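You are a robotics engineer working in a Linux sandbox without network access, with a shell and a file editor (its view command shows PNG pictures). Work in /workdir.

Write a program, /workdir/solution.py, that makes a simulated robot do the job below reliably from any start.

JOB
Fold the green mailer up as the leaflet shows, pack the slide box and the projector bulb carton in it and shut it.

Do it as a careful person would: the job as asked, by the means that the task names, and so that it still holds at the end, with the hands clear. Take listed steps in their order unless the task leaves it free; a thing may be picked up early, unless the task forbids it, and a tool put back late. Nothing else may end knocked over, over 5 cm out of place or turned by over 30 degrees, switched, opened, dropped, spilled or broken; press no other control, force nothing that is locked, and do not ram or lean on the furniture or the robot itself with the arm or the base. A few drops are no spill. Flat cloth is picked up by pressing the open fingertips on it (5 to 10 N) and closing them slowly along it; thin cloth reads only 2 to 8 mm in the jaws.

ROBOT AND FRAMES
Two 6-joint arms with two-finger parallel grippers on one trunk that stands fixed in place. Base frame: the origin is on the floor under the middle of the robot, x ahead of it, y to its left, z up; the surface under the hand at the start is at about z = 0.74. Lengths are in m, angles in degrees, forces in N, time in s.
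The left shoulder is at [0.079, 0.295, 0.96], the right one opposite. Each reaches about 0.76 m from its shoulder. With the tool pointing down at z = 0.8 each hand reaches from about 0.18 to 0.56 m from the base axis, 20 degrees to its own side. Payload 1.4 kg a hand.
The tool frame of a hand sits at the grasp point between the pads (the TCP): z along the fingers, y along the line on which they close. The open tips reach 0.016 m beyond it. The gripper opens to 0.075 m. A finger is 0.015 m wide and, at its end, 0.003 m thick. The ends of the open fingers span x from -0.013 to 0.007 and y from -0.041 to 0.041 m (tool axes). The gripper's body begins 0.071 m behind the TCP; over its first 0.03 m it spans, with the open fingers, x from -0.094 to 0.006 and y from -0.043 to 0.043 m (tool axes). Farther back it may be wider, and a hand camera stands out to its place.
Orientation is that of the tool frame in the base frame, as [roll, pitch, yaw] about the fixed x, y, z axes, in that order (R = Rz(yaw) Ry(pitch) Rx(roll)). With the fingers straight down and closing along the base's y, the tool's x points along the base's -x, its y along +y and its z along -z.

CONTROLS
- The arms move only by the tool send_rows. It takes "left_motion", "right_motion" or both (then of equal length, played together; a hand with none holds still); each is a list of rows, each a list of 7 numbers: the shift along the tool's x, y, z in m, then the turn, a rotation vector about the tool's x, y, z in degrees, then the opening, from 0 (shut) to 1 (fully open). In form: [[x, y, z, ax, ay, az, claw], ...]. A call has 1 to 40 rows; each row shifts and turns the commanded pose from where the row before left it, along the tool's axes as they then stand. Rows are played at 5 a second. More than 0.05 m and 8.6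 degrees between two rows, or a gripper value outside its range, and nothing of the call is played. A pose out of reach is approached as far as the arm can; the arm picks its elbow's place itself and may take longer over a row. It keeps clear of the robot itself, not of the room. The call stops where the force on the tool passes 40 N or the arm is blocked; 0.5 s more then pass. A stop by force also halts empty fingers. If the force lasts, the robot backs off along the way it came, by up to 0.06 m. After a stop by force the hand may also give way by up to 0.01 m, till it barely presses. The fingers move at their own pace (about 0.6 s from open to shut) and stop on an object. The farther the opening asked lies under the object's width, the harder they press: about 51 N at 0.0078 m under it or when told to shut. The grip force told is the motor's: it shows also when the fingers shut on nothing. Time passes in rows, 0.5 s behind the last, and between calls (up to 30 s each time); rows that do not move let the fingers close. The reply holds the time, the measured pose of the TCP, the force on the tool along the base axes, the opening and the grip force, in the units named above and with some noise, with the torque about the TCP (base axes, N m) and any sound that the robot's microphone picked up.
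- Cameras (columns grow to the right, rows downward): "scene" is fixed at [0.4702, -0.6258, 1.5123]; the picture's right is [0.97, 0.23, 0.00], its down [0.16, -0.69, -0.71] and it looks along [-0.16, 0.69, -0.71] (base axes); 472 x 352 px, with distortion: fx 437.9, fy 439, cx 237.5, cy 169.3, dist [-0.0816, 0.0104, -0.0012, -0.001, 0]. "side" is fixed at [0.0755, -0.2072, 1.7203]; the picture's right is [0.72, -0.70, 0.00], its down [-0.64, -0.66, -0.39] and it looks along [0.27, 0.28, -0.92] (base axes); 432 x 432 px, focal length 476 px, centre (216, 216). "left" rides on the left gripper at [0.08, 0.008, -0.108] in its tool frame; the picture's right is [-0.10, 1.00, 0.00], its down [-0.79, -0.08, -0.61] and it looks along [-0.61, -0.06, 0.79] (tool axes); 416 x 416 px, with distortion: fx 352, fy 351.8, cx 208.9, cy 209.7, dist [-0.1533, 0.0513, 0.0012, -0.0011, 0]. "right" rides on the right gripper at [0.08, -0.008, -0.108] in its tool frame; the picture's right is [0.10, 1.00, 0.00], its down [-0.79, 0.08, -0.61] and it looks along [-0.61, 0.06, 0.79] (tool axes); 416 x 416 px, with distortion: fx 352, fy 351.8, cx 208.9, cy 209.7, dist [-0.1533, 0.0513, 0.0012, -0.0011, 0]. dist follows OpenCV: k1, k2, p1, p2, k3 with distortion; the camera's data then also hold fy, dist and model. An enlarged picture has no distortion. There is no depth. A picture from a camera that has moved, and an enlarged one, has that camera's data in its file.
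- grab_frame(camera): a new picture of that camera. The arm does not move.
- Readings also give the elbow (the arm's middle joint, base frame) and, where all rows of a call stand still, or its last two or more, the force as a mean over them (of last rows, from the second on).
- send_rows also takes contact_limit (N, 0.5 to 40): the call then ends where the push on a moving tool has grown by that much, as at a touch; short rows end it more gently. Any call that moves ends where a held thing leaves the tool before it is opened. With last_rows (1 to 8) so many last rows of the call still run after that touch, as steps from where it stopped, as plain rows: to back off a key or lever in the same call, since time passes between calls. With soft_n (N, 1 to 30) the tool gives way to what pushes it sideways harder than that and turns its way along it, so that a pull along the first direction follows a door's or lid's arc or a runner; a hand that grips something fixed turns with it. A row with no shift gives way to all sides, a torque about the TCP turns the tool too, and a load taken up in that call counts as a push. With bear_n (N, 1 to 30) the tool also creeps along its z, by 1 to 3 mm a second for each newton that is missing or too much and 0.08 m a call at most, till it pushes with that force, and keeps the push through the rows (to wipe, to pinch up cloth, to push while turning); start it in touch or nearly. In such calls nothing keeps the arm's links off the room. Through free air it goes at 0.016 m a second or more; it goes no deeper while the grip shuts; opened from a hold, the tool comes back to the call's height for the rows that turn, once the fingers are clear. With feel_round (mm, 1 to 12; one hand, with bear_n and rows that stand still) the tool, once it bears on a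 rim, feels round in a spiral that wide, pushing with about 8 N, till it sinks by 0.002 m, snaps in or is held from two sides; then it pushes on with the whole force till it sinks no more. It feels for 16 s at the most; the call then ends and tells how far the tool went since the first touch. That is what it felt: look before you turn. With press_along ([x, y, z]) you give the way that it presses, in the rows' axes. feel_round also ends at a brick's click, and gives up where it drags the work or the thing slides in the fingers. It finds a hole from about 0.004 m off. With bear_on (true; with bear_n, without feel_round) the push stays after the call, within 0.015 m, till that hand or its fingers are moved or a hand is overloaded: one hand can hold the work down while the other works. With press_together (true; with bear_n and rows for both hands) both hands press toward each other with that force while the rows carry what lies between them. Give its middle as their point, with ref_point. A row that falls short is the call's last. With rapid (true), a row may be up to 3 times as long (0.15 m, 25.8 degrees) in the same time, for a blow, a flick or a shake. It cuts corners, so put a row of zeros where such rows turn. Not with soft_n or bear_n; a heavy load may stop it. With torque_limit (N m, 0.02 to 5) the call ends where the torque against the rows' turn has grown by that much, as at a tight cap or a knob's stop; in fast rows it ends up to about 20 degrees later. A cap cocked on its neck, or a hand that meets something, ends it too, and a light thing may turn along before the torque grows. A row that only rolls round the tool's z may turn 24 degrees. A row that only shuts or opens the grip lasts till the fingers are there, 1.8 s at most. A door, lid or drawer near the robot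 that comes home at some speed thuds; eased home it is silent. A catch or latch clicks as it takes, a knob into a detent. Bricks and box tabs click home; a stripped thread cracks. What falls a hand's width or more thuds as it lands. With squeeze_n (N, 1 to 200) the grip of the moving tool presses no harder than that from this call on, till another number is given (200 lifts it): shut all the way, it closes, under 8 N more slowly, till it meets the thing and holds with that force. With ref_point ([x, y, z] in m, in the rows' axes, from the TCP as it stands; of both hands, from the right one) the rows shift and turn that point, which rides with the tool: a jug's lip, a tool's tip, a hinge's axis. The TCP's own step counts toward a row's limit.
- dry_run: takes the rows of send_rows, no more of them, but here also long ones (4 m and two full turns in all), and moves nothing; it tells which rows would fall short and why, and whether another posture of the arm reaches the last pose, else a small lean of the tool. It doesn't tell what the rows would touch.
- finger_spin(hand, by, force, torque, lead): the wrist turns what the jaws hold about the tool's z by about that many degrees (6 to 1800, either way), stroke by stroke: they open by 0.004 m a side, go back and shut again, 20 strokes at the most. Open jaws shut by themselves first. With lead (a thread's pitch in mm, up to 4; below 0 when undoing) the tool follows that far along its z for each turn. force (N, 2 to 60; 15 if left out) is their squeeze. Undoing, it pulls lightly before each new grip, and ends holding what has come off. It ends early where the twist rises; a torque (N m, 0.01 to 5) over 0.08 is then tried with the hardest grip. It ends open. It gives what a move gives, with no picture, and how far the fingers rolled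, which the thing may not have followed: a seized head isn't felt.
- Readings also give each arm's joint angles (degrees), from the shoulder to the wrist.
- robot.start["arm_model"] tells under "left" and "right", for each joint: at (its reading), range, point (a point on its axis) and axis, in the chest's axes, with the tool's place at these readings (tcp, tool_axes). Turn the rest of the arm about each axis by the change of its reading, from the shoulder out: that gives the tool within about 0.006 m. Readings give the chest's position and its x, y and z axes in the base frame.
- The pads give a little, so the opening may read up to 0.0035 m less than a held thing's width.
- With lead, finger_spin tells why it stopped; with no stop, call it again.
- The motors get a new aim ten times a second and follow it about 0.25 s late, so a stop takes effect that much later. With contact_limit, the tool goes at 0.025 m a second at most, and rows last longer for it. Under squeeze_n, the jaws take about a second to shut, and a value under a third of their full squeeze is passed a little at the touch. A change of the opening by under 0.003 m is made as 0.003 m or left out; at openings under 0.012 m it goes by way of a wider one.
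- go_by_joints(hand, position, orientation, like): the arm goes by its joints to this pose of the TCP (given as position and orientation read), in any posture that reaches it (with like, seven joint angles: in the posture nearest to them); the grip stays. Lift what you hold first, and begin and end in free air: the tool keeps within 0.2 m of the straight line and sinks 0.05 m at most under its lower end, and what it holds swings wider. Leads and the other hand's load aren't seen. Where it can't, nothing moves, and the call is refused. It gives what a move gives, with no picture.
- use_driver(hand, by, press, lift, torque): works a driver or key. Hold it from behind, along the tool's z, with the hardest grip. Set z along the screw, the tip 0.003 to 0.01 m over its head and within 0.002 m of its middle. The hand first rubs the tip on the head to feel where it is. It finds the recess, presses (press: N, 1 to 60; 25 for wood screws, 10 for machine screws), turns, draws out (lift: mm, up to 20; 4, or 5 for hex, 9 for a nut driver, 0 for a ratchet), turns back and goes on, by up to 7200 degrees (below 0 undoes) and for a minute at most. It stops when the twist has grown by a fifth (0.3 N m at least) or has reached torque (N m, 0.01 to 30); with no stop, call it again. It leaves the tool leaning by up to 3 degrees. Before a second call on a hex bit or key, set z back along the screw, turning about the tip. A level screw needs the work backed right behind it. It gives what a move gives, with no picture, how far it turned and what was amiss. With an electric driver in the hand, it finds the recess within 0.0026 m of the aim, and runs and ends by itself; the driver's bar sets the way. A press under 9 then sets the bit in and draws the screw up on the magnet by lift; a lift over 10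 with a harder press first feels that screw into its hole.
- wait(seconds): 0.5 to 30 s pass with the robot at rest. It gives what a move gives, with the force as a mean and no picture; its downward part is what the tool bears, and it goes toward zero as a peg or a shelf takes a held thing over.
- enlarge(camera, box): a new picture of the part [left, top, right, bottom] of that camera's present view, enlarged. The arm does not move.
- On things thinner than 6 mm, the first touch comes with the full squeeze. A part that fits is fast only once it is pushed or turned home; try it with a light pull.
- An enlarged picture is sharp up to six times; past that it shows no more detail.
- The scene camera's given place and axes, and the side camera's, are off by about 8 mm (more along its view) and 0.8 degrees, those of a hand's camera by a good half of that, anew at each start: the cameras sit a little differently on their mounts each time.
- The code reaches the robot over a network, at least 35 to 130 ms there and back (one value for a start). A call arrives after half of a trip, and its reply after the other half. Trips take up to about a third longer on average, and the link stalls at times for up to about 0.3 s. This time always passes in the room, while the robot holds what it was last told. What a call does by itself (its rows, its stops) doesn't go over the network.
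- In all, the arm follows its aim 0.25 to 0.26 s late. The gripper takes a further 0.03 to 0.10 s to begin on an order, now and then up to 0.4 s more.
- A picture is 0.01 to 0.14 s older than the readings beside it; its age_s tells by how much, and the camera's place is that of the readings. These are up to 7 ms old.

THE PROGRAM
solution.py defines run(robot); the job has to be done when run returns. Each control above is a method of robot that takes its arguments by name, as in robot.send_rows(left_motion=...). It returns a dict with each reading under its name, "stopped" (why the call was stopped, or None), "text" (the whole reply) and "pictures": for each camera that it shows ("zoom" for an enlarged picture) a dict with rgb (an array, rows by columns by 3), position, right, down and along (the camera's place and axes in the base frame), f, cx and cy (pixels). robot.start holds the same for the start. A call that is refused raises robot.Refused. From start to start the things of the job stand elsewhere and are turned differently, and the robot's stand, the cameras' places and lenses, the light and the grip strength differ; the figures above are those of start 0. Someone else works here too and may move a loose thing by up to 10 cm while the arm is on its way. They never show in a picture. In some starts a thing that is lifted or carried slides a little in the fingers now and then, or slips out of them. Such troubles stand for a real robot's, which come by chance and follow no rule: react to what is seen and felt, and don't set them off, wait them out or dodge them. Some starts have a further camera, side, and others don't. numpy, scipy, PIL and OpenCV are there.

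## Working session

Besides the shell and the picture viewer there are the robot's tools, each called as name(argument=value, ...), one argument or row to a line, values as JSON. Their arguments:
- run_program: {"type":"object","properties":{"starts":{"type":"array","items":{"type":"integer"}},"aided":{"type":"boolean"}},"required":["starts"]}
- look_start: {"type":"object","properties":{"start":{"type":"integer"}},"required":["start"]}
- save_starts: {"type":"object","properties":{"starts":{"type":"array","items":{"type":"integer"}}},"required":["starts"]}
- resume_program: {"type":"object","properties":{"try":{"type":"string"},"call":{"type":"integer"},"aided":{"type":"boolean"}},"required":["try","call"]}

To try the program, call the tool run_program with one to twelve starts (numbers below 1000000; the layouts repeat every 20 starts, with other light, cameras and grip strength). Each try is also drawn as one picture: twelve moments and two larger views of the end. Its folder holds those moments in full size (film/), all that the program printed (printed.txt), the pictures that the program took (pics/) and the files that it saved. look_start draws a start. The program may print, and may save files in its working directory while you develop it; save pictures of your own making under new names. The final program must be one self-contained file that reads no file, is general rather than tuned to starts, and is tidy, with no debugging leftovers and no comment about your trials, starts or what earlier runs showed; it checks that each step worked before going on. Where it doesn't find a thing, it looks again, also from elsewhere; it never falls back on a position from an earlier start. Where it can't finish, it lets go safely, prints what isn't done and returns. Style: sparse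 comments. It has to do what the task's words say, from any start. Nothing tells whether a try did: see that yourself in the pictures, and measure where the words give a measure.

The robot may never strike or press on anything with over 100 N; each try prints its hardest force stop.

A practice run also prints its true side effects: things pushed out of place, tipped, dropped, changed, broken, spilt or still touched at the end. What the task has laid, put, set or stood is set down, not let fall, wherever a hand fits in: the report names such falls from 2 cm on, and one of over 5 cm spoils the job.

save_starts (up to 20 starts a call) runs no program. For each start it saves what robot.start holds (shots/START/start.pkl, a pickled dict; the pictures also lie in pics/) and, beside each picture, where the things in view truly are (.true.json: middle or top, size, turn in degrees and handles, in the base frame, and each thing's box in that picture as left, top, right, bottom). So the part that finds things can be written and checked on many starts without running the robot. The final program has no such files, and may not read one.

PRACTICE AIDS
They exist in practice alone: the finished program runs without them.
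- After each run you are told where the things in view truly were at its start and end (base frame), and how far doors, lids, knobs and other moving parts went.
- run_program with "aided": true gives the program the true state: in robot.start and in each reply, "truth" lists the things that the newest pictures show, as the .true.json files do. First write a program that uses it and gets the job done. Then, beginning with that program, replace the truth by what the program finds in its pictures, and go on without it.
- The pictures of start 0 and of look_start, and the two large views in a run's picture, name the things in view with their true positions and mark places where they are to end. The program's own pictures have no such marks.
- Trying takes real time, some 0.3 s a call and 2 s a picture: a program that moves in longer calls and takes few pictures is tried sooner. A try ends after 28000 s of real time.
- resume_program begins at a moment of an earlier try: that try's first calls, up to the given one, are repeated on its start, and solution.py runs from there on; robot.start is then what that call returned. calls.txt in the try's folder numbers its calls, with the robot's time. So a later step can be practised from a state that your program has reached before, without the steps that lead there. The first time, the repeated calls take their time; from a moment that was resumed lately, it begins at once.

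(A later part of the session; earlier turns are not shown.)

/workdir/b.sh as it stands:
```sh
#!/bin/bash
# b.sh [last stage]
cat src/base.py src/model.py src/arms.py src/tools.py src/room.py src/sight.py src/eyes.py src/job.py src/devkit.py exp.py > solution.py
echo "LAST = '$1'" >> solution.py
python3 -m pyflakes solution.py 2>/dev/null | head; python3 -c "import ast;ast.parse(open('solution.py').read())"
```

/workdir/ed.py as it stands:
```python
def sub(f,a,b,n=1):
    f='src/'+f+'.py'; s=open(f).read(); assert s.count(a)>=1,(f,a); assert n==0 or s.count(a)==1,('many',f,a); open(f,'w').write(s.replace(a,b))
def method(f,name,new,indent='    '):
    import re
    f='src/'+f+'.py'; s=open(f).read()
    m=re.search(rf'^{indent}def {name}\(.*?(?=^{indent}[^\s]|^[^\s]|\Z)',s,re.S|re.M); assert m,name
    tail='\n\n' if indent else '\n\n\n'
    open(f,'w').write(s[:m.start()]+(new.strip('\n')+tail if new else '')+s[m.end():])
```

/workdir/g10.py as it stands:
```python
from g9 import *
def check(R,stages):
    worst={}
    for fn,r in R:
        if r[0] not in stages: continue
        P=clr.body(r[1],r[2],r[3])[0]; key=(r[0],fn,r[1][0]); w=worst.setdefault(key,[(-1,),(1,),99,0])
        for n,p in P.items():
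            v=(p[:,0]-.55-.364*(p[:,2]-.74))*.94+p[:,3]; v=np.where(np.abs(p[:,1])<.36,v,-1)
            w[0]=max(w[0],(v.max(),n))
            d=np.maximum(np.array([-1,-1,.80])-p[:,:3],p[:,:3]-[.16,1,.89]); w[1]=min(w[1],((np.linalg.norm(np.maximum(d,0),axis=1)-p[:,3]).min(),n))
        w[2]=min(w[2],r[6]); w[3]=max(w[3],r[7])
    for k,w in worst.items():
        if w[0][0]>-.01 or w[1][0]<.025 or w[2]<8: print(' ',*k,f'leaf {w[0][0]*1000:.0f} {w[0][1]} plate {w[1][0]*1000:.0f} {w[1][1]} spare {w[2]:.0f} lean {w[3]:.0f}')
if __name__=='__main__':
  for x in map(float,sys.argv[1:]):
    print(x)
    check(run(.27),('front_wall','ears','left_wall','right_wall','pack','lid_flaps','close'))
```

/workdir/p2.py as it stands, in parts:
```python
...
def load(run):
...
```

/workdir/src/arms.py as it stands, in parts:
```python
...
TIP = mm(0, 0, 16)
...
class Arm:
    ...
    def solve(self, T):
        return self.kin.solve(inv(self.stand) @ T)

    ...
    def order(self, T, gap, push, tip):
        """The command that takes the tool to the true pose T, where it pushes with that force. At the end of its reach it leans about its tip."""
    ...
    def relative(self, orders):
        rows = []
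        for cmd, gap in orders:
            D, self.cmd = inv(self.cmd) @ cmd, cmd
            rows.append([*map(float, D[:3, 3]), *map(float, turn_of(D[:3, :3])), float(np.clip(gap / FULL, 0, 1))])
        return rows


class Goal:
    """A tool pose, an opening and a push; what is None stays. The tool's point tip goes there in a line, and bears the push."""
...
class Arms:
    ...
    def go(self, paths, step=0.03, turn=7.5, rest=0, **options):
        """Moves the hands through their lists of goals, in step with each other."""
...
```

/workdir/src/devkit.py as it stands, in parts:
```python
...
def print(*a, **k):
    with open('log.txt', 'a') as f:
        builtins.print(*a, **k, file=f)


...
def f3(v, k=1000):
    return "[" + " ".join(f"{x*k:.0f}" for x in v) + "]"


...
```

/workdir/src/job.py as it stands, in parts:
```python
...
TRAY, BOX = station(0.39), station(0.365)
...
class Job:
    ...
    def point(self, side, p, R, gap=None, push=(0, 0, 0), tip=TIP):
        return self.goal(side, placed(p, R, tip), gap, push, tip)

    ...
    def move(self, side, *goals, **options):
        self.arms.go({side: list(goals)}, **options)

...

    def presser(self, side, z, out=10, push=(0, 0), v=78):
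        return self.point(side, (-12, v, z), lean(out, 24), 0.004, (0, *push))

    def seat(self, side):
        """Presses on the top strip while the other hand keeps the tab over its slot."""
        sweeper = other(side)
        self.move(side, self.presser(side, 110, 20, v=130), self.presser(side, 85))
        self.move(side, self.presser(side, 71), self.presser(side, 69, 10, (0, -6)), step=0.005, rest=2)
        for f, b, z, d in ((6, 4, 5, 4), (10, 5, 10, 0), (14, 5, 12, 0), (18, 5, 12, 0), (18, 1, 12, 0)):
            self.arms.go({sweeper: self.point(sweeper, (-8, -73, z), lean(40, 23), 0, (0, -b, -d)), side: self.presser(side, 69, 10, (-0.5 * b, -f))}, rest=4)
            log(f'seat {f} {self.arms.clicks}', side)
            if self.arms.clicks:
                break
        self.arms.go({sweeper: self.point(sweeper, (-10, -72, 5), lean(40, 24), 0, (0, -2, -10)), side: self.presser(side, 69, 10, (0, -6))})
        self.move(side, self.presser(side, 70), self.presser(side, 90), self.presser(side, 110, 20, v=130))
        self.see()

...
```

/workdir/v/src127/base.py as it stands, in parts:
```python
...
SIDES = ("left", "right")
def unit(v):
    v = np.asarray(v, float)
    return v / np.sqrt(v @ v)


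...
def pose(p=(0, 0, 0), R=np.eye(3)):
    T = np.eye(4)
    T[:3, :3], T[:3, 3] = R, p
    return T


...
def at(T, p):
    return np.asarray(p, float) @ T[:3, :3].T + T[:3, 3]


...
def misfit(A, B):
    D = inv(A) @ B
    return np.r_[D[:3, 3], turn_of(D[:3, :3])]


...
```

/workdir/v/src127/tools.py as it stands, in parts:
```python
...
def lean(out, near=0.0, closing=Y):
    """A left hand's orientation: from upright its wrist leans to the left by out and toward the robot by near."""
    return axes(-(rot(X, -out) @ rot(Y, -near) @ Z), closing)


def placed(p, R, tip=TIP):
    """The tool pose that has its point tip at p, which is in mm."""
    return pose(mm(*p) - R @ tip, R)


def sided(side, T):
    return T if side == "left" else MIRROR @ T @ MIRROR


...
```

```bash
cd /workdir && cat runs/128_start18/log.txt | cut -c1-230
```

```text
0.305 ears ear 47 j4/cam | margin None | every row is in reach
0.305 left_wall sweep_in 64 cyl/cyl | margin None | every row is in reach
0.305 left_wall clamp 26 cyl/cyl | margin None | every row is in reach
0.305 left_wall seat 25 cyl/cyl | margin None | every row is in reach
0.305 right_wall sweep_in 64 cyl/cyl | margin None | every row is in reach
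0.305 right_wall clamp 26 cyl/cyl | margin None | every row is in reach
0.305 right_wall seat 25 cyl/cyl | margin None | every row is in reach
0.305 lid_flaps overfold 29 box/cam | margin None | every row is in reach
```

```bash
cd /workdir && cat > exp.py <<'E'


def run(robot):
    arms = Arms(robot)
    arms.go({s: Goal(sided(s, placed((330, 330, 900), lean(20))), 0) for s in SIDES}, rest=2)
    for tag, L, R in pickle.load(open('/workdir/v/pairs.pkl', 'rb')):
        up = pose(Z * max(0, .775 - min(L[2, 3], R[2, 3])))
        L, R = up @ L, up @ R
        arms.go({'right': Goal(R)}, rest=3)
        R2 = arms['right'].read
        u = unit(at(L, [0, 0, -.1]) - at(R, [0, 0, -.1]))
        a = copy(arms['left'])
        rows = a.relative([(pose(u * .12) @ L, .02)] + [(pose(u * d / 1000) @ L, .02) for d in range(30, -80, -3)])
        t = robot.dry_run(left_motion=rows)['text']
        n = re.findall(r'row (\d+)', t)
        print(tag, '| margin', 3 * (int(n[0]) - 2) - 30 if n else None, f3(misfit(R, R2)[:3]), '|', t[:200].replace('\n', ' '))
E
./b.sh
```

```text
(no output)
```

run_program(
  starts=[6],
)

```text
start 6: the program ran to its end; ended at 25 s after 17 calls; force stops 0; side effects: none; picture: runs/129_start6/film.png
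truly, at the start (base frame, m): green mailer middle [0.283, 0.184, 0.741], turned -124.0 degrees; slide box middle [0.484, 0.311, 0.749], turned 95.0 degrees; green mailer inside top [0.287, 0.181, 0.743], turned -124.0 degrees; projector bulb carton middle [0.302, -0.078, 0.749], turned -52.0 degrees; green mailer right back ear middle [0.295, 0.053, 0.741], turned to 0.0 degrees (shut 90.0, open 0.0); green mailer right wall top middle [0.199, 0.058, 0.741], turned to -0.0 degrees (shut 90.0, open 0.0); green mailer right inner wall middle [0.179, 0.029, 0.741], turned to -0.0 degrees (shut 90.0, open 0.0); green mailer right outer wall middle [0.219, 0.087, 0.741], turned to -0.0 degrees (shut 90.0, open 0.0); green mailer right lid wing middle [0.368, 0.012, 0.741], turned to 0.0 degrees (shut 90.0, open 0.0); green mailer back wall middle [0.353, 0.137, 0.741], turned to -0.0 degrees (shut 90.0, open 0.0); green mailer left front ear middle [0.272, 0.315, 0.741], turned to -0.0 degrees (shut 90.0, open 0.0); green mailer lid middle [0.422, 0.091, 0.741], turned to -0.0 degrees (shut 90.0, open 0.0); green mailer left inner wall middle [0.387, 0.339, 0.741], turned to -0.0 degrees (shut 90.0, open 0.0); green mailer left wall top middle [0.368, 0.31, 0.741], turned to -0.0 degrees (shut 90.0, open 0.0); green mailer right front ear middle [0.158, 0.144, 0.741], turned to -0.0 degrees (shut 90.0, open 0.0); green mailer left outer wall middle [0.348, 0.28, 0.741], turned to -0.0 degrees (shut 90.0, open 0.0)
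truly, at the end (base frame, m): green mailer middle [0.283, 0.184, 0.741], turned -124.0 degrees; slide box middle [0.484, 0.311, 0.749], turned 95.0 degrees; green mailer inside top [0.287, 0.181, 0.743], turned -124.0 degrees; projector bulb carton middle [0.372, -0.099, 0.749], turned -57.0 degrees; green mailer right lid wing middle [0.368, 0.012, 0.741], turned to 0.0 degrees (shut 90.0, open 0.0); green mailer tuck flap middle [0.487, 0.047, 0.741], turned to -0.0 degrees (shut 90.0, open 0.0); green mailer left wall top middle [0.368, 0.31, 0.741], turned to -0.0 degrees (shut 90.0, open 0.0); green mailer lid middle [0.422, 0.091, 0.741], turned to -0.0 degrees (shut 90.0, open 0.0); green mailer left inner wall middle [0.387, 0.339, 0.741], turned to -0.0 degrees (shut 90.0, open 0.0); green mailer left outer wall middle [0.348, 0.28, 0.741], turned to -0.0 degrees (shut 90.0, open 0.0); green mailer left front ear middle [0.272, 0.315, 0.741], turned to -0.0 degrees (shut 90.0, open 0.0); green mailer right back ear middle [0.295, 0.053, 0.741], turned to 0.0 degrees (shut 90.0, open 0.0); green mailer left back ear middle [0.409, 0.223, 0.741], turned to 0.0 degrees (shut 90.0, open 0.0); green mailer back wall middle [0.353, 0.137, 0.741], turned to -0.0 degrees (shut 90.0, open 0.0); green mailer front wall middle [0.214, 0.23, 0.741], turned to 0.0 degrees (shut 90.0, open 0.0); green mailer left lid wing middle [0.475, 0.171, 0.741], turned to 0.0 degrees (shut 90.0, open 0.0)
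truly, parts that move: green mailer right back ear turns from 90 (shut) to 0 (open) degrees: 0 at the start, 0 to 0 on the way, 0 at the end; green mailer right wall top turns from 90 (shut) to 0 (open) degrees: -0 at the start, -0 to -0 on the way, -0 at the end; green mailer right inner wall turns from 90 (shut) to 0 (open) degrees: -0 at the start, -0 to -0 on the way, -0 at the end; green mailer right outer wall turns from 90 (shut) to 0 (open) degrees: -0 at the start, -0 to -0 on the way, -0 at the end; green mailer right lid wing turns from 90 (shut) to 0 (open) degrees: 0 at the start, 0 to 0 on the way, 0 at the end; green mailer back wall turns from 90 (shut) to 0 (open) degrees: -0 at the start, -0 to -0 on the way, -0 at the end; green mailer left front ear turns from 90 (shut) to 0 (open) degrees: -0 at the start, -0 to -0 on the way, -0 at the end; green mailer lid turns from 90 (shut) to 0 (open) degrees: -0 at the start, -0 to -0 on the way, -0 at the end
```

```bash
cd /workdir && cat runs/129_start6/log.txt | cut -c1-270
```

```text
0.305 ears ear 47 j4/cam | margin 75 [4 7 -1] | left hand would fall short: row 37, 38 (row 37: the arm would meet the other arm; short by 0.005 m and 0.0 degrees; no clear posture reaches the last pose from here; it does with the tool turned by [0
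0.305 left_wall sweep_in 64 cyl/cyl | margin -33 [-6 5 -1] | left hand would fall short: row 1, 27, 28, 29, 30, 31, 32, 33, 34, 35, 36, 37, 38 (row 1: the arm would meet the robot's body; short by 0.022 m and 3.0 degrees; no clear posture reaches the last pose 
0.305 left_wall clamp 26 cyl/cyl | margin 54 [-7 6 1] | left hand would fall short: row 30, 31, 32, 33, 34, 35, 36, 37, 38 (row 30: the arm would meet the other arm; short by 0.004 m and 0.0 degrees; no clear posture reaches the last pose from here)
0.305 left_wall seat 25 cyl/cyl | margin -6 [-6 5 1] | left hand would fall short: row 10, 11, 12, 13, 14, 15, 16, 17, 18, 19, 20, 21, 22, 23, 24, 25, 26, 27, 28, 29, 30, 31, 32, 33, 34, 35, 36, 37, 38 (row 10: the arm would meet the other arm; short by 0
0.305 right_wall sweep_in 64 cyl/cyl | margin 39 [-7 5 -0] | left hand would fall short: row 25, 26, 27, 28, 29, 30, 31, 32, 33, 34, 35, 36, 37, 38 (row 25: the arm would meet the other arm; short by 0.005 m and 0.0 degrees; no clear posture reaches the last po
0.305 right_wall clamp 26 cyl/cyl | margin 63 [-7 2 -0] | left hand would fall short: row 33, 34, 35, 36, 37, 38 (row 33: the arm would meet the other arm; short by 0.004 m and 0.0 degrees; no clear posture reaches the last pose from here)
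0.305 right_wall seat 25 cyl/cyl | margin -3 [-6 3 -1] | left hand would fall short: row 11, 12, 13, 14, 15, 16, 17, 18, 19, 20, 21, 22, 23, 24, 25, 26, 27, 28, 29, 30, 31, 32, 33, 34, 35, 36, 37, 38 (row 11: the arm would meet the other arm; short by 0.005
0.305 lid_flaps overfold 29 box/cam | margin None [0 5 1] | every row is in reach
```

```bash
cd /workdir && cat > exp.py <<'E'


def run(robot):
    job = Job(robot); arms = job.arms
    job.frame = pose(Z * .04) @ BOX
    arms.go({s: Goal(sided(s, placed((330, 330, 900), lean(20))), 0) for s in SIDES}, rest=2)
    for so, sn in ((40, 23), (44, 23), (40, 30), (40, 15)):
        job.move('right', job.point('right', (-8, -73, 12), lean(so, sn), 0, (0, -5, 0)), rest=3)
        R = arms['right'].cmd
        out = []
        for po, pn in ((10, 24), (15, 24), (20, 24), (10, 12), (15, 12), (10, 32)):
            for f in (6, 18):
                g = job.point('left', (-12, 78, 69), lean(po, pn), 0.004, (0, -2.5, -f))
                a = copy(arms['left']); a.aim_q = a.solve(g.T)[0]; a.way = np.zeros(6)
                L = a.order(g.T, .004, np.r_[g.push, np.cross(g.T[:3, :3] @ TIP, g.push)], TIP)[0]
                rows = a.relative([(pose(Y * .12) @ L, .02)] + [(pose(Y * d / 1000) @ L, .02) for d in range(30, -80, -3)])
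                t = robot.dry_run(left_motion=rows)['text']
                n = re.findall(r'row (\d+)', t)
                out.append(f'{po},{pn},{f}:' + (str(3 * (int(n[0]) - 2) - 30) if n else 'ok'))
        print(so, sn, *out)
E
./b.sh
```

```text
(no output)
```

run_program(
  starts=[17],
  aided=true,
)

```text
start 17: the program ran to its end; ended at 17 s after 53 calls; force stops 0; side effects: none; picture: runs/130_start17/film.png
truly, at the start (base frame, m): green mailer middle [0.283, 0.124, 0.741], turned -66.0 degrees; slide box middle [0.388, 0.392, 0.749], turned -74.0 degrees; green mailer inside top [0.286, 0.125, 0.743], turned -66.0 degrees; projector bulb carton middle [0.385, -0.162, 0.749], turned 47.0 degrees; green mailer right front ear middle [0.25, -0.004, 0.741], turned to -0.0 degrees (shut 90.0, open 0.0); green mailer right outer wall middle [0.331, 0.018, 0.741], turned to -0.0 degrees (shut 90.0, open 0.0); green mailer right wall top middle [0.345, -0.015, 0.741], turned to -0.0 degrees (shut 90.0, open 0.0); green mailer left back ear middle [0.316, 0.251, 0.741], turned to 0.0 degrees (shut 90.0, open 0.0); green mailer left lid wing middle [0.395, 0.279, 0.741], turned to 0.0 degrees (shut 90.0, open 0.0); green mailer right inner wall middle [0.36, -0.047, 0.741], turned to -0.0 degrees (shut 90.0, open 0.0); green mailer front wall middle [0.207, 0.089, 0.741], turned to 0.0 degrees (shut 90.0, open 0.0); green mailer left inner wall middle [0.206, 0.294, 0.741], turned to -0.0 degrees (shut 90.0, open 0.0); green mailer left wall top middle [0.22, 0.262, 0.741], turned to -0.0 degrees (shut 90.0, open 0.0); green mailer right back ear middle [0.4, 0.064, 0.741], turned to 0.0 degrees (shut 90.0, open 0.0);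 green mailer left outer wall middle [0.235, 0.229, 0.741], turned to -0.0 degrees (shut 90.0, open 0.0); green mailer back wall middle [0.36, 0.158, 0.741], turned to -0.0 degrees (shut 90.0, open 0.0)
truly, at the end (base frame, m): green mailer middle [0.283, 0.124, 0.741], turned -66.0 degrees; slide box middle [0.388, 0.392, 0.749], turned -74.0 degrees; green mailer inside top [0.286, 0.125, 0.743], turned -66.0 degrees; projector bulb carton middle [0.385, -0.162, 0.749], turned 47.0 degrees; green mailer right back ear middle [0.4, 0.064, 0.741], turned to 0.0 degrees (shut 90.0, open 0.0); green mailer right outer wall middle [0.331, 0.018, 0.741], turned to -0.0 degrees (shut 90.0, open 0.0); green mailer back wall middle [0.36, 0.158, 0.741], turned to -0.0 degrees (shut 90.0, open 0.0); green mailer right wall top middle [0.345, -0.015, 0.741], turned to -0.0 degrees (shut 90.0, open 0.0); green mailer right lid wing middle [0.474, 0.105, 0.741], turned to 0.0 degrees (shut 90.0, open 0.0); green mailer right inner wall middle [0.36, -0.047, 0.741], turned to -0.0 degrees (shut 90.0, open 0.0); green mailer lid middle [0.434, 0.192, 0.741], turned to -0.0 degrees (shut 90.0, open 0.0); green mailer right front ear middle [0.25, -0.004, 0.741], turned to -0.0 degrees (shut 90.0, open 0.0); green mailer front wall middle [0.207, 0.089, 0.741], turned to 0.0 degrees (shut 90.0, open 0.0); green mailer left back ear middle [0.316, 0.251, 0.741], turned to 0.0 degrees (shut 90.0, open 0.0); green mailer left lid wing middle [0.395, 0.279, 0.741], turned to 0.0 degrees (shut 90.0, open 0.0); green mailer left outer wall middle [0.235, 0.229, 0.741], turned to -0.0 degrees (shut 90.0, open 0.0)
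truly, parts that move: green mailer right front ear turns from 90 (shut) to 0 (open) degrees: -0 at the start, -0 to -0 on the way, -0 at the end; green mailer right outer wall turns from 90 (shut) to 0 (open) degrees: -0 at the start, -0 to -0 on the way, -0 at the end; green mailer right wall top turns from 90 (shut) to 0 (open) degrees: -0 at the start, -0 to -0 on the way, -0 at the end; green mailer left back ear turns from 90 (shut) to 0 (open) degrees: 0 at the start, 0 to 0 on the way, 0 at the end; green mailer left lid wing turns from 90 (shut) to 0 (open) degrees: 0 at the start, 0 to 0 on the way, 0 at the end; green mailer right inner wall turns from 90 (shut) to 0 (open) degrees: -0 at the start, -0 to -0 on the way, -0 at the end; green mailer front wall turns from 90 (shut) to 0 (open) degrees: 0 at the start, 0 to 0 on the way, 0 at the end; green mailer left inner wall turns from 90 (shut) to 0 (open) degrees: -0 at the start, -0 to -0 on the way, -0 at the end
```

```bash
cd /workdir && cat runs/130_start17/log.txt | cut -c1-270
```

```text
40 23 10,24,6:9 10,24,18:-6 15,24,6:24 15,24,18:9 20,24,6:36 20,24,18:27 10,12,6:27 10,12,18:15 15,12,6:42 15,12,18:30 10,32,6:3 10,32,18:12
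44 23 10,24,6:27 10,24,18:6 15,24,6:42 15,24,18:21 20,24,6:54 20,24,18:36 10,12,6:42 10,12,18:30 15,12,6:54 15,12,18:42 10,32,6:21 10,32,18:24
40 30 10,24,6:9 10,24,18:3 15,24,6:24 15,24,18:15 20,24,6:36 20,24,18:27 10,12,6:33 10,12,18:36 15,12,6:48 15,12,18:33 10,32,6:0 10,32,18:-6
40 15 10,24,6:12 10,24,18:18 15,24,6:30 15,24,18:36 20,24,6:42 20,24,18:54 10,12,6:21 10,12,18:3 15,12,6:36 15,12,18:15 10,32,6:30 10,32,18:42
```

```bash
cd /workdir && : > exp.py && cat > e4.py <<'E'
from ed import *
sub('job','def presser(self, side, z, out=10, push=(0, 0), v=78):','def presser(self, side, z, out=17, push=(0, 0), v=78):')
sub('job','self.presser(side, 69, 10,','self.presser(side, 69, 17,',0)
sub('job','self.point(sweeper, (-8, -73, z), lean(40, 23)','self.point(sweeper, (-8, -73, z), lean(42, 24)')
E
python3 e4.py; python3 fake.py | head -3; ./b.sh
```

```text
2380
0.27 raise_back 349 spare 7 lean 0 plate 27
0.27 front_wall 171 spare 6 lean 0 plate 18
```

run_program(
  starts=[6,19,16,15,1,11,4,9],
  aided=true,
)

```text
start 6: the program ran to its end; ended at 902 s after 644 calls; force stops 1, the hardest at 40 N; side effects: none; picture: runs/131_start6/film.png
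truly, at the start (base frame, m): green mailer middle [0.283, 0.184, 0.741], turned -124.0 degrees; slide box middle [0.484, 0.311, 0.749], turned 95.0 degrees; green mailer inside top [0.287, 0.181, 0.743], turned -124.0 degrees; projector bulb carton middle [0.302, -0.078, 0.749], turned -52.0 degrees; green mailer right back ear middle [0.295, 0.053, 0.741], turned to 0.0 degrees (shut 90.0, open 0.0); green mailer right wall top middle [0.199, 0.058, 0.741], turned to -0.0 degrees (shut 90.0, open 0.0); green mailer right inner wall middle [0.179, 0.029, 0.741], turned to -0.0 degrees (shut 90.0, open 0.0); green mailer right outer wall middle [0.219, 0.087, 0.741], turned to -0.0 degrees (shut 90.0, open 0.0); green mailer right lid wing middle [0.368, 0.012, 0.741], turned to 0.0 degrees (shut 90.0, open 0.0); green mailer back wall middle [0.353, 0.137, 0.741], turned to -0.0 degrees (shut 90.0, open 0.0); green mailer left front ear middle [0.272, 0.315, 0.741], turned to -0.0 degrees (shut 90.0, open 0.0); green mailer lid middle [0.422, 0.091, 0.741], turned to -0.0 degrees (shut 90.0, open 0.0); green mailer left inner wall middle [0.387, 0.339, 0.741], turned to -0.0 degrees (shut 90.0, open 0.0); green mailer left wall top middle [0.368, 0.31, 0.741], turned to -0.0 degrees (shut 90.0, open 0.0); green mailer right front ear middle [0.158, 0.144, 0.741], turned to -0.0 degrees (shut 90.0, open 0.0); green mailer left outer wall middle [0.348, 0.28, 0.741], turned to -0.0 degrees (shut 90.0, open 0.0)
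truly, at the end (base frame, m): green mailer middle [0.378, 0.002, 0.741], turned -90.0 degrees; slide box middle [0.381, 0.002, 0.752], turned 90.0 degrees; green mailer inside top [0.382, 0.002, 0.743], turned -90.0 degrees; projector bulb carton middle [0.382, 0.001, 0.771], turned 90.0 degrees; cartridge fuse middle [0.271, -0.38, 0.761], turned -90.0 degrees; cartridge fuse middle [0.319, -0.38, 0.761], turned -90.0 degrees; main plug middle [0.39, -0.38, 0.772], turned -90.0 degrees; knurled panel nut middle [0.21, -0.409, 0.755], turned -90.0 degrees; fuse parts board middle [0.3, -0.38, 0.752], turned -90.0 degrees; knurled panel nut middle [0.21, -0.351, 0.755], turned -90.0 degrees; panel cover middle [0.208, -0.63, 0.751], turned -90.0 degrees; fuse panel middle [0.375, -0.63, 0.763], turned -90.0 degrees; green mailer left wall top middle [0.378, 0.082, 0.807], turned to 89.1 degrees (shut 90.0, open 0.0); fuse panel leaflet middle [0.589, -0.63, 0.873], turned -90.0 degrees; green mailer right wall top middle [0.378, -0.078, 0.806], turned to 93.1 degrees (shut 90.0, open 0.0); green mailer left front ear middle [0.349, 0.082, 0.773], turned to 89.5 degrees (shut 90.0, open 0.0)
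truly, parts that move: green mailer right back ear turns from 90 (shut) to 0 (open) degrees: 0 at the start, -16.1 to 169.1 on the way, 89.5 at the end; green mailer right wall top turns from 90 (shut) to 0 (open) degrees: -0 at the start, -0.9 to 99.3 on the way, 93.1 at the end; green mailer right inner wall turns from 90 (shut) to 0 (open) degrees: -0 at the start, -0.1 to 108.7 on the way, 86.3 at the end; green mailer right outer wall turns from 90 (shut) to 0 (open) degrees: -0 at the start, -3.5 to 90.5 on the way, 89.6 at the end; green mailer right lid wing turns from 90 (shut) to 0 (open) degrees: 0 at the start, -1.2 to 172 on the way, 96.9 at the end; green mailer back wall turns from 90 (shut) to 0 (open) degrees: -0 at the start, -0 to 103.9 on the way, 91.2 at the end; green mailer left front ear turns from 90 (shut) to 0 (open) degrees: -0 at the start, -13.3 to 171.2 on the way, 89.5 at the end; green mailer lid turns from 90 (shut) to 0 (open) degrees: -0 at the start, -13.8 to 91.5 on the way, 91.5 at the end

start 19: the program ran to its end; ended at 904 s after 602 calls; force stops 0; side effects: none; picture: runs/131_start19/film.png
truly, at the start (base frame, m): green mailer middle [0.247, -0.025, 0.741], turned -65.0 degrees; slide box middle [0.377, 0.215, 0.749], turned -173.0 degrees; green mailer inside top [0.251, -0.024, 0.743], turned -65.0 degrees; projector bulb carton middle [0.482, -0.277, 0.749], turned -90.0 degrees; cartridge fuse middle [0.319, -0.53, 0.761], turned -90.0 degrees; main plug middle [0.39, -0.53, 0.772], turned -90.0 degrees; cartridge fuse middle [0.271, -0.53, 0.761], turned -90.0 degrees; fuse parts board middle [0.3, -0.53, 0.752], turned -90.0 degrees; green mailer left back ear middle [0.279,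 0.103, 0.741], turned to 0.0 degrees (shut 90.0, open 0.0); green mailer left lid wing middle [0.358, 0.131, 0.741], turned to 0.0 degrees (shut 90.0, open 0.0); knurled panel nut middle [0.21, -0.559, 0.755], turned -90.0 degrees; knurled panel nut middle [0.21, -0.501, 0.755], turned -90.0 degrees; green mailer back wall middle [0.324, 0.01, 0.741], turned to -0.0 degrees (shut 90.0, open 0.0); green mailer lid middle [0.398, 0.045, 0.741], turned to -0.0 degrees (shut 90.0, open 0.0); green mailer left outer wall middle [0.199, 0.08, 0.741], turned to -0.0 degrees (shut 90.0, open 0.0); green mailer left wall top middle [0.184, 0.113, 0.741], turned to -0.0 degrees (shut 90.0, open 0.0)
truly, at the end (base frame, m): green mailer middle [0.37, 0.0, 0.741], turned -90.0 degrees; slide box middle [0.371, -0.002, 0.752], turned 91.0 degrees; green mailer inside top [0.374, 0.0, 0.743], turned -90.0 degrees; projector bulb carton middle [0.374, -0.002, 0.771], turned 91.0 degrees; cartridge fuse middle [0.271, -0.53, 0.761], turned -90.0 degrees; steel wing nut middle [0.294, 0.646, 0.917], turned -90.0 degrees; cartridge fuse middle [0.319, -0.53, 0.761], turned -90.0 degrees; knurled panel nut middle [0.21, -0.501, 0.755], turned -90.0 degrees; main plug middle [0.39, -0.53, 0.772], turned -90.0 degrees; fuse parts board middle [0.3, -0.53, 0.752], turned -90.0 degrees; worn impeller middle [0.22, 0.51, 0.753], turned -90.0 degrees; scrap tray middle [0.4, 0.465, 0.754], turned -90.0 degrees; knurled panel nut middle [0.21, -0.559, 0.755], turned -90.0 degrees; pump strainer middle [0.325, 0.7, 0.904], turned -90.0 degrees; pump housing middle [0.334, 0.692, 0.869], turned -90.0 degrees; pump gasket middle [0.325, 0.7, 0.841], turned -90.0 degrees
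truly, parts that move: green mailer left back ear turns from 90 (shut) to 0 (open) degrees: 0 at the start, -15.4 to 171.6 on the way, 89.5 at the end; green mailer left lid wing turns from 90 (shut) to 0 (open) degrees: 0 at the start, -1.5 to 172 on the way, 97.8 at the end; green mailer back wall turns from 90 (shut) to 0 (open) degrees: -0 at the start, -0 to 101.2 on the way, 91.2 at the end; green mailer lid turns from 90 (shut) to 0 (open) degrees: -0 at the start, -7.4 to 91.5 on the way, 91.5 at the end; green mailer left outer wall turns from 90 (shut) to 0 (open) degrees: -0 at the start, -0.9 to 90.7 on the way, 89.6 at the end; green mailer left wall top turns from 90 (shut) to 0 (open) degrees: -0 at the start, -0 to 91.4 on the way, 85.2 at the end; green mailer right inner wall turns from 90 (shut) to 0 (open) degrees: -0 at the start, -0 to 110 on the way, 85.6 at the end; green mailer right wall top turns from 90 (shut) to 0 (open) degrees: -0 at the start, -1.1 to 99.1 on the way, 93.7 at the end

start 16: the program ran to its end; ended at 645 s after 459 calls; force stops 0; side effects: ml box right inner is still touched; ml box front is still touched; picture: runs/131_start16/film.png
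truly, at the start (base frame, m): green mailer middle [0.414, -0.036, 0.741], turned -57.0 degrees; slide box middle [0.598, 0.247, 0.749], turned -161.0 degrees; green mailer inside top [0.417, -0.034, 0.743], turned -57.0 degrees; projector bulb carton middle [0.622, -0.124, 0.749], turned -128.0 degrees; green mailer front wall middle [0.344, -0.082, 0.741], turned to 0.0 degrees (shut 90.0, open 0.0); green mailer right front ear middle [0.401, -0.168, 0.741], turned to -0.0 degrees (shut 90.0, open 0.0); green mailer left front ear middle [0.288, 0.004, 0.741], turned to -0.0 degrees (shut 90.0, open 0.0); green mailer right outer wall middle [0.477, -0.133, 0.741], turned to -0.0 degrees (shut 90.0, open 0.0); steel wing nut middle [0.444, 0.646, 0.917], turned -90.0 degrees; green mailer left outer wall middle [0.35, 0.06, 0.741], turned to -0.0 degrees (shut 90.0, open 0.0); green mailer right wall top middle [0.497, -0.163, 0.741], turned to -0.0 degrees (shut 90.0, open 0.0); worn impeller middle [0.37, 0.51, 0.753], turned -90.0 degrees; green mailer right inner wall middle [0.516, -0.193, 0.741], turned to -0.0 degrees (shut 90.0, open 0.0); green mailer left wall top middle [0.33, 0.09, 0.741], turned to -0.0 degrees (shut 90.0, open 0.0); green mailer back wall middle [0.484, 0.01, 0.741], turned to -0.0 degrees (shut 90.0, open 0.0); green mailer right back ear middle [0.539, -0.077, 0.741], turned to 0.0 degrees (shut 90.0, open 0.0)
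truly, at the end (base frame, m): green mailer middle [0.338, 0.395, 0.983], turned 159.0 degrees; slide box middle [0.458, 0.298, 0.749], turned -179.0 degrees; green mailer inside top [0.337, 0.391, 0.983], turned 159.0 degrees; projector bulb carton middle [0.443, -0.272, 0.749], turned 180.0 degrees; green mailer right inner wall middle [0.257, 0.409, 0.97], turned to 86.3 degrees (shut 90.0, open 0.0); green mailer right outer wall middle [0.251, 0.411, 0.966], turned to 89.6 degrees (shut 90.0, open 0.0); green mailer right back ear middle [0.253, 0.385, 0.954], turned to 89.4 degrees (shut 90.0, open 0.0); green mailer right wall top middle [0.235, 0.4, 0.992], turned to 93.0 degrees (shut 90.0, open 0.0); green mailer front wall middle [0.323, 0.431, 1.03], turned to 89.4 degrees (shut 90.0, open 0.0); green mailer back wall middle [0.315, 0.339, 0.985], turned to 89.5 degrees (shut 90.0, open 0.0); green mailer right lid wing middle [0.189, 0.341, 0.998], turned to 0.0 degrees (shut 90.0, open 0.0); green mailer lid middle [0.267, 0.311, 1.045], turned to -0.9 degrees (shut 90.0, open 0.0); green mailer left outer wall middle [0.386, 0.359, 1.049], turned to 89.6 degrees (shut 90.0, open 0.0); green mailer left wall top middle [0.364, 0.349, 1.072], turned to 85.6 degrees (shut 90.0, open 0.0); green mailer left lid wing middle [0.344, 0.281, 1.093], turned to 0.9 degrees (shut 90.0, open 0.0); green mailer tuck flap middle [0.221, 0.284, 1.103], turned to -0.5 degrees (shut 90.0, open 0.0)
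truly, parts that move: green mailer front wall turns from 90 (shut) to 0 (open) degrees: 0 at the start, -2.8 to 143.9 on the way, 89.4 at the end; green mailer right front ear turns from 90 (shut) to 0 (open) degrees: -0 at the start, -16 to 172 on the way, 89.4 at the end; green mailer left front ear turns from 90 (shut) to 0 (open) degrees: -0 at the start, -16 to 171.7 on the way, 89.4 at the end; green mailer right outer wall turns from 90 (shut) to 0 (open) degrees: -0 at the start, -3.2 to 90.5 on the way, 89.6 at the end; green mailer left outer wall turns from 90 (shut) to 0 (open) degrees: -0 at the start, -0.1 to 90.6 on the way, 89.6 at the end; green mailer right wall top turns from 90 (shut) to 0 (open) degrees: -0 at the start, -1 to 99.1 on the way, 93 at the end; green mailer right inner wall turns from 90 (shut) to 0 (open) degrees: -0 at the start, -0 to 109.6 on the way, 86.3 at the end; green mailer left wall top turns from 90 (shut) to 0 (open) degrees: -0 at the start, -0 to 97.5 on the way, 85.6 at the end

start 15: the program ran to its end; ended at 775 s after 534 calls; force stops 0; side effects: none; picture: runs/131_start15/film.png
truly, at the start (base frame, m): green mailer middle [0.316, 0.019, 0.741], turned -95.0 degrees; slide box middle [0.566, 0.312, 0.749], turned 92.0 degrees; green mailer inside top [0.32, 0.019, 0.743], turned -95.0 degrees; projector bulb carton middle [0.577, -0.217, 0.749], turned 15.0 degrees; knurled panel nut middle [0.31, -0.459, 0.755], turned -90.0 degrees; knurled panel nut middle [0.31, -0.401, 0.755], turned -90.0 degrees; cartridge fuse middle [0.371, -0.43, 0.761], turned -90.0 degrees; cartridge fuse middle [0.419, -0.43, 0.761], turned -90.0 degrees; fuse parts board middle [0.4, -0.43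, 0.752], turned -90.0 degrees; main plug middle [0.49, -0.43, 0.772], turned -90.0 degrees; worn impeller middle [0.32, 0.61, 0.753], turned -90.0 degrees; panel cover middle [0.308, -0.68, 0.751], turned -90.0 degrees; green mailer right inner wall middle [0.3, -0.167, 0.741], turned to -0.0 degrees (shut 90.0, open 0.0); scrap tray middle [0.5, 0.565, 0.754], turned -90.0 degrees; fuse panel middle [0.475, -0.68, 0.763], turned -90.0 degrees; pump strainer middle [0.425, 0.8, 0.904], turned -90.0 degrees
truly, at the end (base frame, m): green mailer middle [0.365, 0.006, 0.741], turned -89.0 degrees; slide box middle [0.371, 0.007, 0.752], turned 93.0 degrees; green mailer inside top [0.369, 0.006, 0.743], turned -89.0 degrees; projector bulb carton middle [0.367, 0.009, 0.771], turned 93.0 degrees; knurled panel nut middle [0.31, -0.401, 0.755], turned -90.0 degrees; knurled panel nut middle [0.31, -0.459, 0.755], turned -90.0 degrees; cartridge fuse middle [0.371, -0.43, 0.761], turned -90.0 degrees; cartridge fuse middle [0.419, -0.43, 0.761], turned -90.0 degrees; fuse parts board middle [0.4, -0.43, 0.752], turned -90.0 degrees; main plug middle [0.49, -0.43, 0.772], turned -90.0 degrees; worn impeller middle [0.32, 0.61, 0.753], turned -90.0 degrees; panel cover middle [0.308, -0.68, 0.751], turned -90.0 degrees; scrap tray middle [0.5, 0.565, 0.754], turned -90.0 degrees; steel wing nut middle [0.394, 0.746, 0.917], turned -90.0 degrees; green mailer left wall top middle [0.364, 0.086, 0.807], turned to 86.5 degrees (shut 90.0, open 0.0); green mailer left front ear middle [0.335, 0.085, 0.773], turned to 89.5 degrees (shut 90.0, open 0.0)
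truly, parts that move: green mailer right inner wall turns from 90 (shut) to 0 (open) degrees: -0 at the start, -0 to 107.2 on the way, 92 at the end; green mailer left inner wall turns from 90 (shut) to 0 (open) degrees: -0 at the start, -0.1 to 110.1 on the way, 92.8 at the end; green mailer left wall top turns from 90 (shut) to 0 (open) degrees: -0 at the start, -0 to 98.2 on the way, 86.5 at the end; green mailer back wall turns from 90 (shut) to 0 (open) degrees: -0 at the start, -0 to 95.1 on the way, 91.2 at the end; green mailer right back ear turns from 90 (shut) to 0 (open) degrees: 0 at the start, -24.7 to 172 on the way, 89.5 at the end; green mailer left back ear turns from 90 (shut) to 0 (open) degrees: 0 at the start, -21.1 to 172 on the way, 89.5 at the end; green mailer lid turns from 90 (shut) to 0 (open) degrees: -0 at the start, -11.9 to 91.5 on the way, 91.5 at the end; green mailer right outer wall turns from 90 (shut) to 0 (open) degrees: -0 at the start, -3.3 to 90.5 on the way, 89.6 at the end

start 1: the program ran to its end; ended at 770 s after 544 calls; force stops 0; side effects: none; picture: runs/131_start1/film.png
truly, at the start (base frame, m): green mailer middle [0.289, -0.032, 0.741], turned -78.0 degrees; slide box middle [0.599, 0.169, 0.749], turned 170.0 degrees; green mailer inside top [0.293, -0.032, 0.743], turned -78.0 degrees; projector bulb carton middle [0.365, -0.361, 0.749], turned 165.0 degrees; steel wing nut middle [0.344, 0.596, 0.917], turned -90.0 degrees; pump strainer middle [0.375, 0.65, 0.904], turned -90.0 degrees; pump housing middle [0.384, 0.642, 0.869], turned -90.0 degrees; pump gasket middle [0.375, 0.65, 0.841], turned -90.0 degrees; pump motor middle [0.375, 0.65, 0.828], turned -90.0 degrees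; worn impeller middle [0.27, 0.46, 0.753], turned -90.0 degrees; scrap tray middle [0.45, 0.415, 0.754], turned -90.0 degrees; green mailer right inner wall middle [0.328, -0.215, 0.741], turned to -0.0 degrees (shut 90.0, open 0.0); green mailer right wall top middle [0.32, -0.181, 0.741], turned to -0.0 degrees (shut 90.0, open 0.0); green mailer right outer wall middle [0.313, -0.146, 0.741], turned to -0.0 degrees (shut 90.0, open 0.0); green mailer right back ear middle [0.391, -0.116, 0.741], turned to 0.0 degrees (shut 90.0, open 0.0); green mailer right front ear middle [0.23, -0.15, 0.741], turned to -0.0 degrees (shut 90.0, open 0.0)
truly, at the end (base frame, m): green mailer middle [0.353, 0.013, 0.741], turned -87.0 degrees; slide box middle [0.354, 0.011, 0.752], turned 93.0 degrees; green mailer inside top [0.357, 0.013, 0.743], turned -87.0 degrees; projector bulb carton middle [0.357, 0.013, 0.771], turned -87.0 degrees; worn impeller middle [0.27, 0.46, 0.753], turned -90.0 degrees; knurled panel nut middle [0.26, -0.551, 0.755], turned -90.0 degrees; cartridge fuse middle [0.321, -0.58, 0.761], turned -90.0 degrees; cartridge fuse middle [0.369, -0.58, 0.761], turned -90.0 degrees; knurled panel nut middle [0.26, -0.609, 0.755], turned -90.0 degrees; scrap tray middle [0.45, 0.415, 0.754], turned -90.0 degrees; fuse parts board middle [0.35, -0.58, 0.752], turned -90.0 degrees; main plug middle [0.44, -0.58, 0.772], turned -90.0 degrees; pump motor middle [0.375, 0.65, 0.828], turned -90.0 degrees; green mailer left wall top middle [0.349, 0.093, 0.807], turned to 88.6 degrees (shut 90.0, open 0.0); green mailer left front ear middle [0.32, 0.091, 0.773], turned to 89.5 degrees (shut 90.0, open 0.0); green mailer left outer wall middle [0.349, 0.096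, 0.774], turned to 89.6 degrees (shut 90.0, open 0.0)
truly, parts that move: green mailer right inner wall turns from 90 (shut) to 0 (open) degrees: -0 at the start, -0 to 108.3 on the way, 90.3 at the end; green mailer right wall top turns from 90 (shut) to 0 (open) degrees: -0 at the start, -1.1 to 99 on the way, 89.1 at the end; green mailer right outer wall turns from 90 (shut) to 0 (open) degrees: -0 at the start, -1.4 to 90.6 on the way, 89.6 at the end; green mailer right back ear turns from 90 (shut) to 0 (open) degrees: 0 at the start, -14.6 to 172 on the way, 89.5 at the end; green mailer right front ear turns from 90 (shut) to 0 (open) degrees: -0 at the start, -21.6 to 172 on the way, 89.5 at the end; green mailer left inner wall turns from 90 (shut) to 0 (open) degrees: -0 at the start, -0.1 to 109.1 on the way, 90.7 at the end; green mailer back wall turns from 90 (shut) to 0 (open) degrees: -0 at the start, -0 to 96.7 on the way, 91.2 at the end; green mailer lid turns from 90 (shut) to 0 (open) degrees: -0 at the start, -6.3 to 91.5 on the way, 91.5 at the end

start 11: the program ran to its end; ended at 787 s after 581 calls; force stops 1, the hardest at 40 N; side effects: none; picture: runs/131_start11/film.png
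truly, at the start (base frame, m): green mailer middle [0.34, -0.076, 0.741], turned -68.0 degrees; slide box middle [0.517, 0.194, 0.749], turned 38.0 degrees; green mailer inside top [0.344, -0.074, 0.743], turned -68.0 degrees; projector bulb carton middle [0.588, -0.203, 0.749], turned -11.0 degrees; steel wing nut middle [0.394, 0.646, 0.917], turned -90.0 degrees; knurled panel nut middle [0.31, -0.559, 0.755], turned -90.0 degrees; knurled panel nut middle [0.31, -0.501, 0.755], turned -90.0 degrees; cartridge fuse middle [0.371, -0.53, 0.761], turned -90.0 degrees; worn impeller middle [0.32, 0.51, 0.753], turned -90.0 degrees; cartridge fuse middle [0.419, -0.53, 0.761], turned -90.0 degrees; pump strainer middle [0.425, 0.7, 0.904], turned -90.0 degrees; pump housing middle [0.434, 0.692, 0.869], turned -90.0 degrees; fuse parts board middle [0.4, -0.53, 0.752], turned -90.0 degrees; pump gasket middle [0.425, 0.7, 0.841], turned -90.0 degrees; steel wing nut middle [0.487, 0.7, 0.917], turned -90.0 degrees; scrap tray middle [0.5, 0.465, 0.754], turned -90.0 degrees
truly, at the end (base frame, m): green mailer middle [0.368, 0.008, 0.741], turned -89.0 degrees; slide box middle [0.369, 0.005, 0.752], turned -88.0 degrees; green mailer inside top [0.372, 0.008, 0.743], turned -89.0 degrees; projector bulb carton middle [0.372, 0.003, 0.771], turned 92.0 degrees; knurled panel nut middle [0.31, -0.501, 0.755], turned -90.0 degrees; worn impeller middle [0.32, 0.51, 0.753], turned -90.0 degrees; cartridge fuse middle [0.371, -0.53, 0.761], turned -90.0 degrees; steel wing nut middle [0.394, 0.646, 0.917], turned -90.0 degrees; knurled panel nut middle [0.31, -0.559, 0.755], turned -90.0 degrees; cartridge fuse middle [0.419, -0.53, 0.761], turned -90.0 degrees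; fuse parts board middle [0.4, -0.53, 0.752], turned -90.0 degrees; main plug middle [0.49, -0.53, 0.772], turned -90.0 degrees; scrap tray middle [0.5, 0.465, 0.754], turned -90.0 degrees; pump strainer middle [0.425, 0.7, 0.904], turned -90.0 degrees; pump housing middle [0.434, 0.692, 0.869], turned -90.0 degrees; pump gasket middle [0.425, 0.7, 0.841], turned -90.0 degrees
truly, parts that move: green mailer right inner wall turns from 90 (shut) to 0 (open) degrees: -0 at the start, -0 to 109.3 on the way, 85.6 at the end; green mailer right front ear turns from 90 (shut) to 0 (open) degrees: -0 at the start, -18.6 to 172 on the way, 89.5 at the end; green mailer back wall turns from 90 (shut) to 0 (open) degrees: -0 at the start, -0 to 95.7 on the way, 91.2 at the end; green mailer left back ear turns from 90 (shut) to 0 (open) degrees: 0 at the start, -14.3 to 170.8 on the way, 89.5 at the end; green mailer lid turns from 90 (shut) to 0 (open) degrees: -0 at the start, -6.8 to 91.5 on the way, 91.5 at the end; green mailer right back ear turns from 90 (shut) to 0 (open) degrees: 0 at the start, -13.9 to 172 on the way, 89.5 at the end; green mailer left outer wall turns from 90 (shut) to 0 (open) degrees: -0 at the start, -0.1 to 90.6 on the way, 89.6 at the end; green mailer right outer wall turns from 90 (shut) to 0 (open) degrees: -0 at the start, -1.4 to 90.5 on the way, 89.6 at the end

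start 4: the program ran to its end; ended at 776 s after 527 calls; force stops 0; side effects: none; picture: runs/131_start4/film.png
truly, at the start (base frame, m): green mailer middle [0.392, -0.016, 0.741], turned -108.0 degrees; slide box middle [0.645, 0.254, 0.749], turned 171.0 degrees; green mailer inside top [0.396, -0.017, 0.743], turned -108.0 degrees; projector bulb carton middle [0.501, -0.25, 0.749], turned 116.0 degrees; knurled panel nut middle [0.31, -0.509, 0.755], turned -90.0 degrees; cartridge fuse middle [0.371, -0.48, 0.761], turned -90.0 degrees; knurled panel nut middle [0.31, -0.451, 0.755], turned -90.0 degrees; cartridge fuse middle [0.419, -0.48, 0.761], turned -90.0 degrees; fuse parts board middle [0.4, -0.48, 0.752], turned -90.0 degrees; main plug middle [0.49, -0.48, 0.772], turned -90.0 degrees; worn impeller middle [0.32, 0.56, 0.753], turned -90.0 degrees; panel cover middle [0.308, -0.73, 0.751], turned -90.0 degrees; fuse panel middle [0.475, -0.73, 0.763], turned -90.0 degrees; pump strainer middle [0.425, 0.75, 0.904], turned -90.0 degrees; scrap tray middle [0.5, 0.515, 0.754], turned -90.0 degrees; pump housing middle [0.434, 0.742, 0.869], turned -90.0 degrees
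truly, at the end (base frame, m): green mailer middle [0.362, 0.012, 0.741], turned -89.0 degrees; slide box middle [0.366, 0.011, 0.752], turned 92.0 degrees; green mailer inside top [0.366, 0.012, 0.743], turned -89.0 degrees; projector bulb carton middle [0.364, 0.01, 0.771], turned -88.0 degrees; knurled panel nut middle [0.31, -0.451, 0.755], turned -90.0 degrees; cartridge fuse middle [0.371, -0.48, 0.761], turned -90.0 degrees; knurled panel nut middle [0.31, -0.509, 0.755], turned -90.0 degrees; cartridge fuse middle [0.419, -0.48, 0.761], turned -90.0 degrees; fuse parts board middle [0.4, -0.48, 0.752], turned -90.0 degrees; worn impeller middle [0.32, 0.56, 0.753], turned -90.0 degrees; main plug middle [0.49, -0.48, 0.772], turned -90.0 degrees; scrap tray middle [0.5, 0.515, 0.754], turned -90.0 degrees; pump strainer middle [0.425, 0.75, 0.904], turned -90.0 degrees; pump housing middle [0.434, 0.742, 0.869], turned -90.0 degrees; green mailer left wall top middle [0.36, 0.092, 0.806], turned to 90.9 degrees (shut 90.0, open 0.0); panel cover middle [0.308, -0.73, 0.751], turned -90.0 degrees
truly, parts that move: green mailer right inner wall turns from 90 (shut) to 0 (open) degrees: -0 at the start, -0 to 110 on the way, 87.7 at the end; green mailer right wall top turns from 90 (shut) to 0 (open) degrees: -0 at the start, -1 to 99 on the way, 91.7 at the end; green mailer back wall turns from 90 (shut) to 0 (open) degrees: -0 at the start, -0 to 93.6 on the way, 91.2 at the end; green mailer right outer wall turns from 90 (shut) to 0 (open) degrees: -0 at the start, -8.6 to 90.5 on the way, 89.6 at the end; green mailer front wall turns from 90 (shut) to 0 (open) degrees: 0 at the start, 0 to 145.7 on the way, 89.2 at the end; green mailer right back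 ear turns from 90 (shut) to 0 (open) degrees: 0 at the start, -32.9 to 172 on the way, 89.5 at the end; green mailer right front ear turns from 90 (shut) to 0 (open) degrees: -0 at the start, -20.6 to 171.8 on the way, 89.5 at the end; green mailer left outer wall turns from 90 (shut) to 0 (open) degrees: -0 at the start, -0.7 to 90.6 on the way, 89.6 at the end

start 9: the program ran to its end; ended at 803 s after 569 calls; force stops 1, the hardest at 40 N; side effects: none; picture: runs/131_start9/film.png
truly, at the start (base frame, m): green mailer middle [0.37, 0.002, 0.741], turned -107.0 degrees; slide box middle [0.516, 0.308, 0.749], turned -102.0 degrees; green mailer inside top [0.374, 0.001, 0.743], turned -107.0 degrees; projector bulb carton middle [0.555, -0.176, 0.749], turned -148.0 degrees; knurled panel nut middle [0.31, -0.409, 0.755], turned -90.0 degrees; cartridge fuse middle [0.371, -0.38, 0.761], turned -90.0 degrees; cartridge fuse middle [0.419, -0.38, 0.761], turned -90.0 degrees; panel cover middle [0.308, -0.63, 0.751], turned -90.0 degrees; knurled panel nut middle [0.31, -0.351, 0.755], turned -90.0 degrees; fuse parts board middle [0.4, -0.38, 0.752], turned -90.0 degrees; main plug middle [0.49, -0.38, 0.772], turned -90.0 degrees; fuse panel middle [0.475, -0.63, 0.763], turned -90.0 degrees; worn impeller middle [0.32, 0.66, 0.753], turned -90.0 degrees; fuse panel leaflet middle [0.689, -0.63, 0.873], turned -90.0 degrees; scrap tray middle [0.5, 0.615, 0.754], turned -90.0 degrees; green mailer right inner wall middle [0.314, -0.176, 0.741], turned to -0.0 degrees (shut 90.0, open 0.0)
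truly, at the end (base frame, m): green mailer middle [0.368, 0.008, 0.741], turned -89.0 degrees; slide box middle [0.372, 0.007, 0.752], turned 90.0 degrees; green mailer inside top [0.372, 0.008, 0.743], turned -89.0 degrees; projector bulb carton middle [0.371, 0.008, 0.771], turned -90.0 degrees; knurled panel nut middle [0.31, -0.409, 0.755], turned -90.0 degrees; knurled panel nut middle [0.31, -0.351, 0.755], turned -90.0 degrees; cartridge fuse middle [0.371, -0.38, 0.761], turned -90.0 degrees; cartridge fuse middle [0.419, -0.38, 0.761], turned -90.0 degrees; fuse parts board middle [0.4, -0.38, 0.752], turned -90.0 degrees; main plug middle [0.49, -0.38, 0.772], turned -90.0 degrees; panel cover middle [0.308, -0.63, 0.751], turned -90.0 degrees; fuse panel middle [0.475, -0.63, 0.763], turned -90.0 degrees; scrap tray middle [0.5, 0.615, 0.754], turned -90.0 degrees; green mailer left wall top middle [0.366, 0.088, 0.806], turned to 92.0 degrees (shut 90.0, open 0.0); green mailer right wall top middle [0.37, -0.072, 0.806], turned to 91.4 degrees (shut 90.0, open 0.0); steel wing nut middle [0.394, 0.796, 0.917], turned -90.0 degrees
truly, parts that move: green mailer right inner wall turns from 90 (shut) to 0 (open) degrees: -0 at the start, -0 to 105.9 on the way, 88 at the end; green mailer right wall top turns from 90 (shut) to 0 (open) degrees: -0 at the start, -1 to 99 on the way, 91.4 at the end; green mailer left inner wall turns from 90 (shut) to 0 (open) degrees: -0 at the start, -0 to 109.7 on the way, 87.3 at the end; green mailer back wall turns from 90 (shut) to 0 (open) degrees: -0 at the start, -0 to 102.4 on the way, 91.2 at the end; green mailer left back ear turns from 90 (shut) to 0 (open) degrees: 0 at the start, -15.8 to 168.1 on the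 way, 89.5 at the end; green mailer left outer wall turns from 90 (shut) to 0 (open) degrees: -0 at the start, -1.2 to 90.7 on the way, 89.6 at the end; green mailer front wall turns from 90 (shut) to 0 (open) degrees: 0 at the start, 0 to 143 on the way, 89.2 at the end; green mailer right back ear turns from 90 (shut) to 0 (open) degrees: 0 at the start, -14.5 to 172 on the way, 89.5 at the end
```

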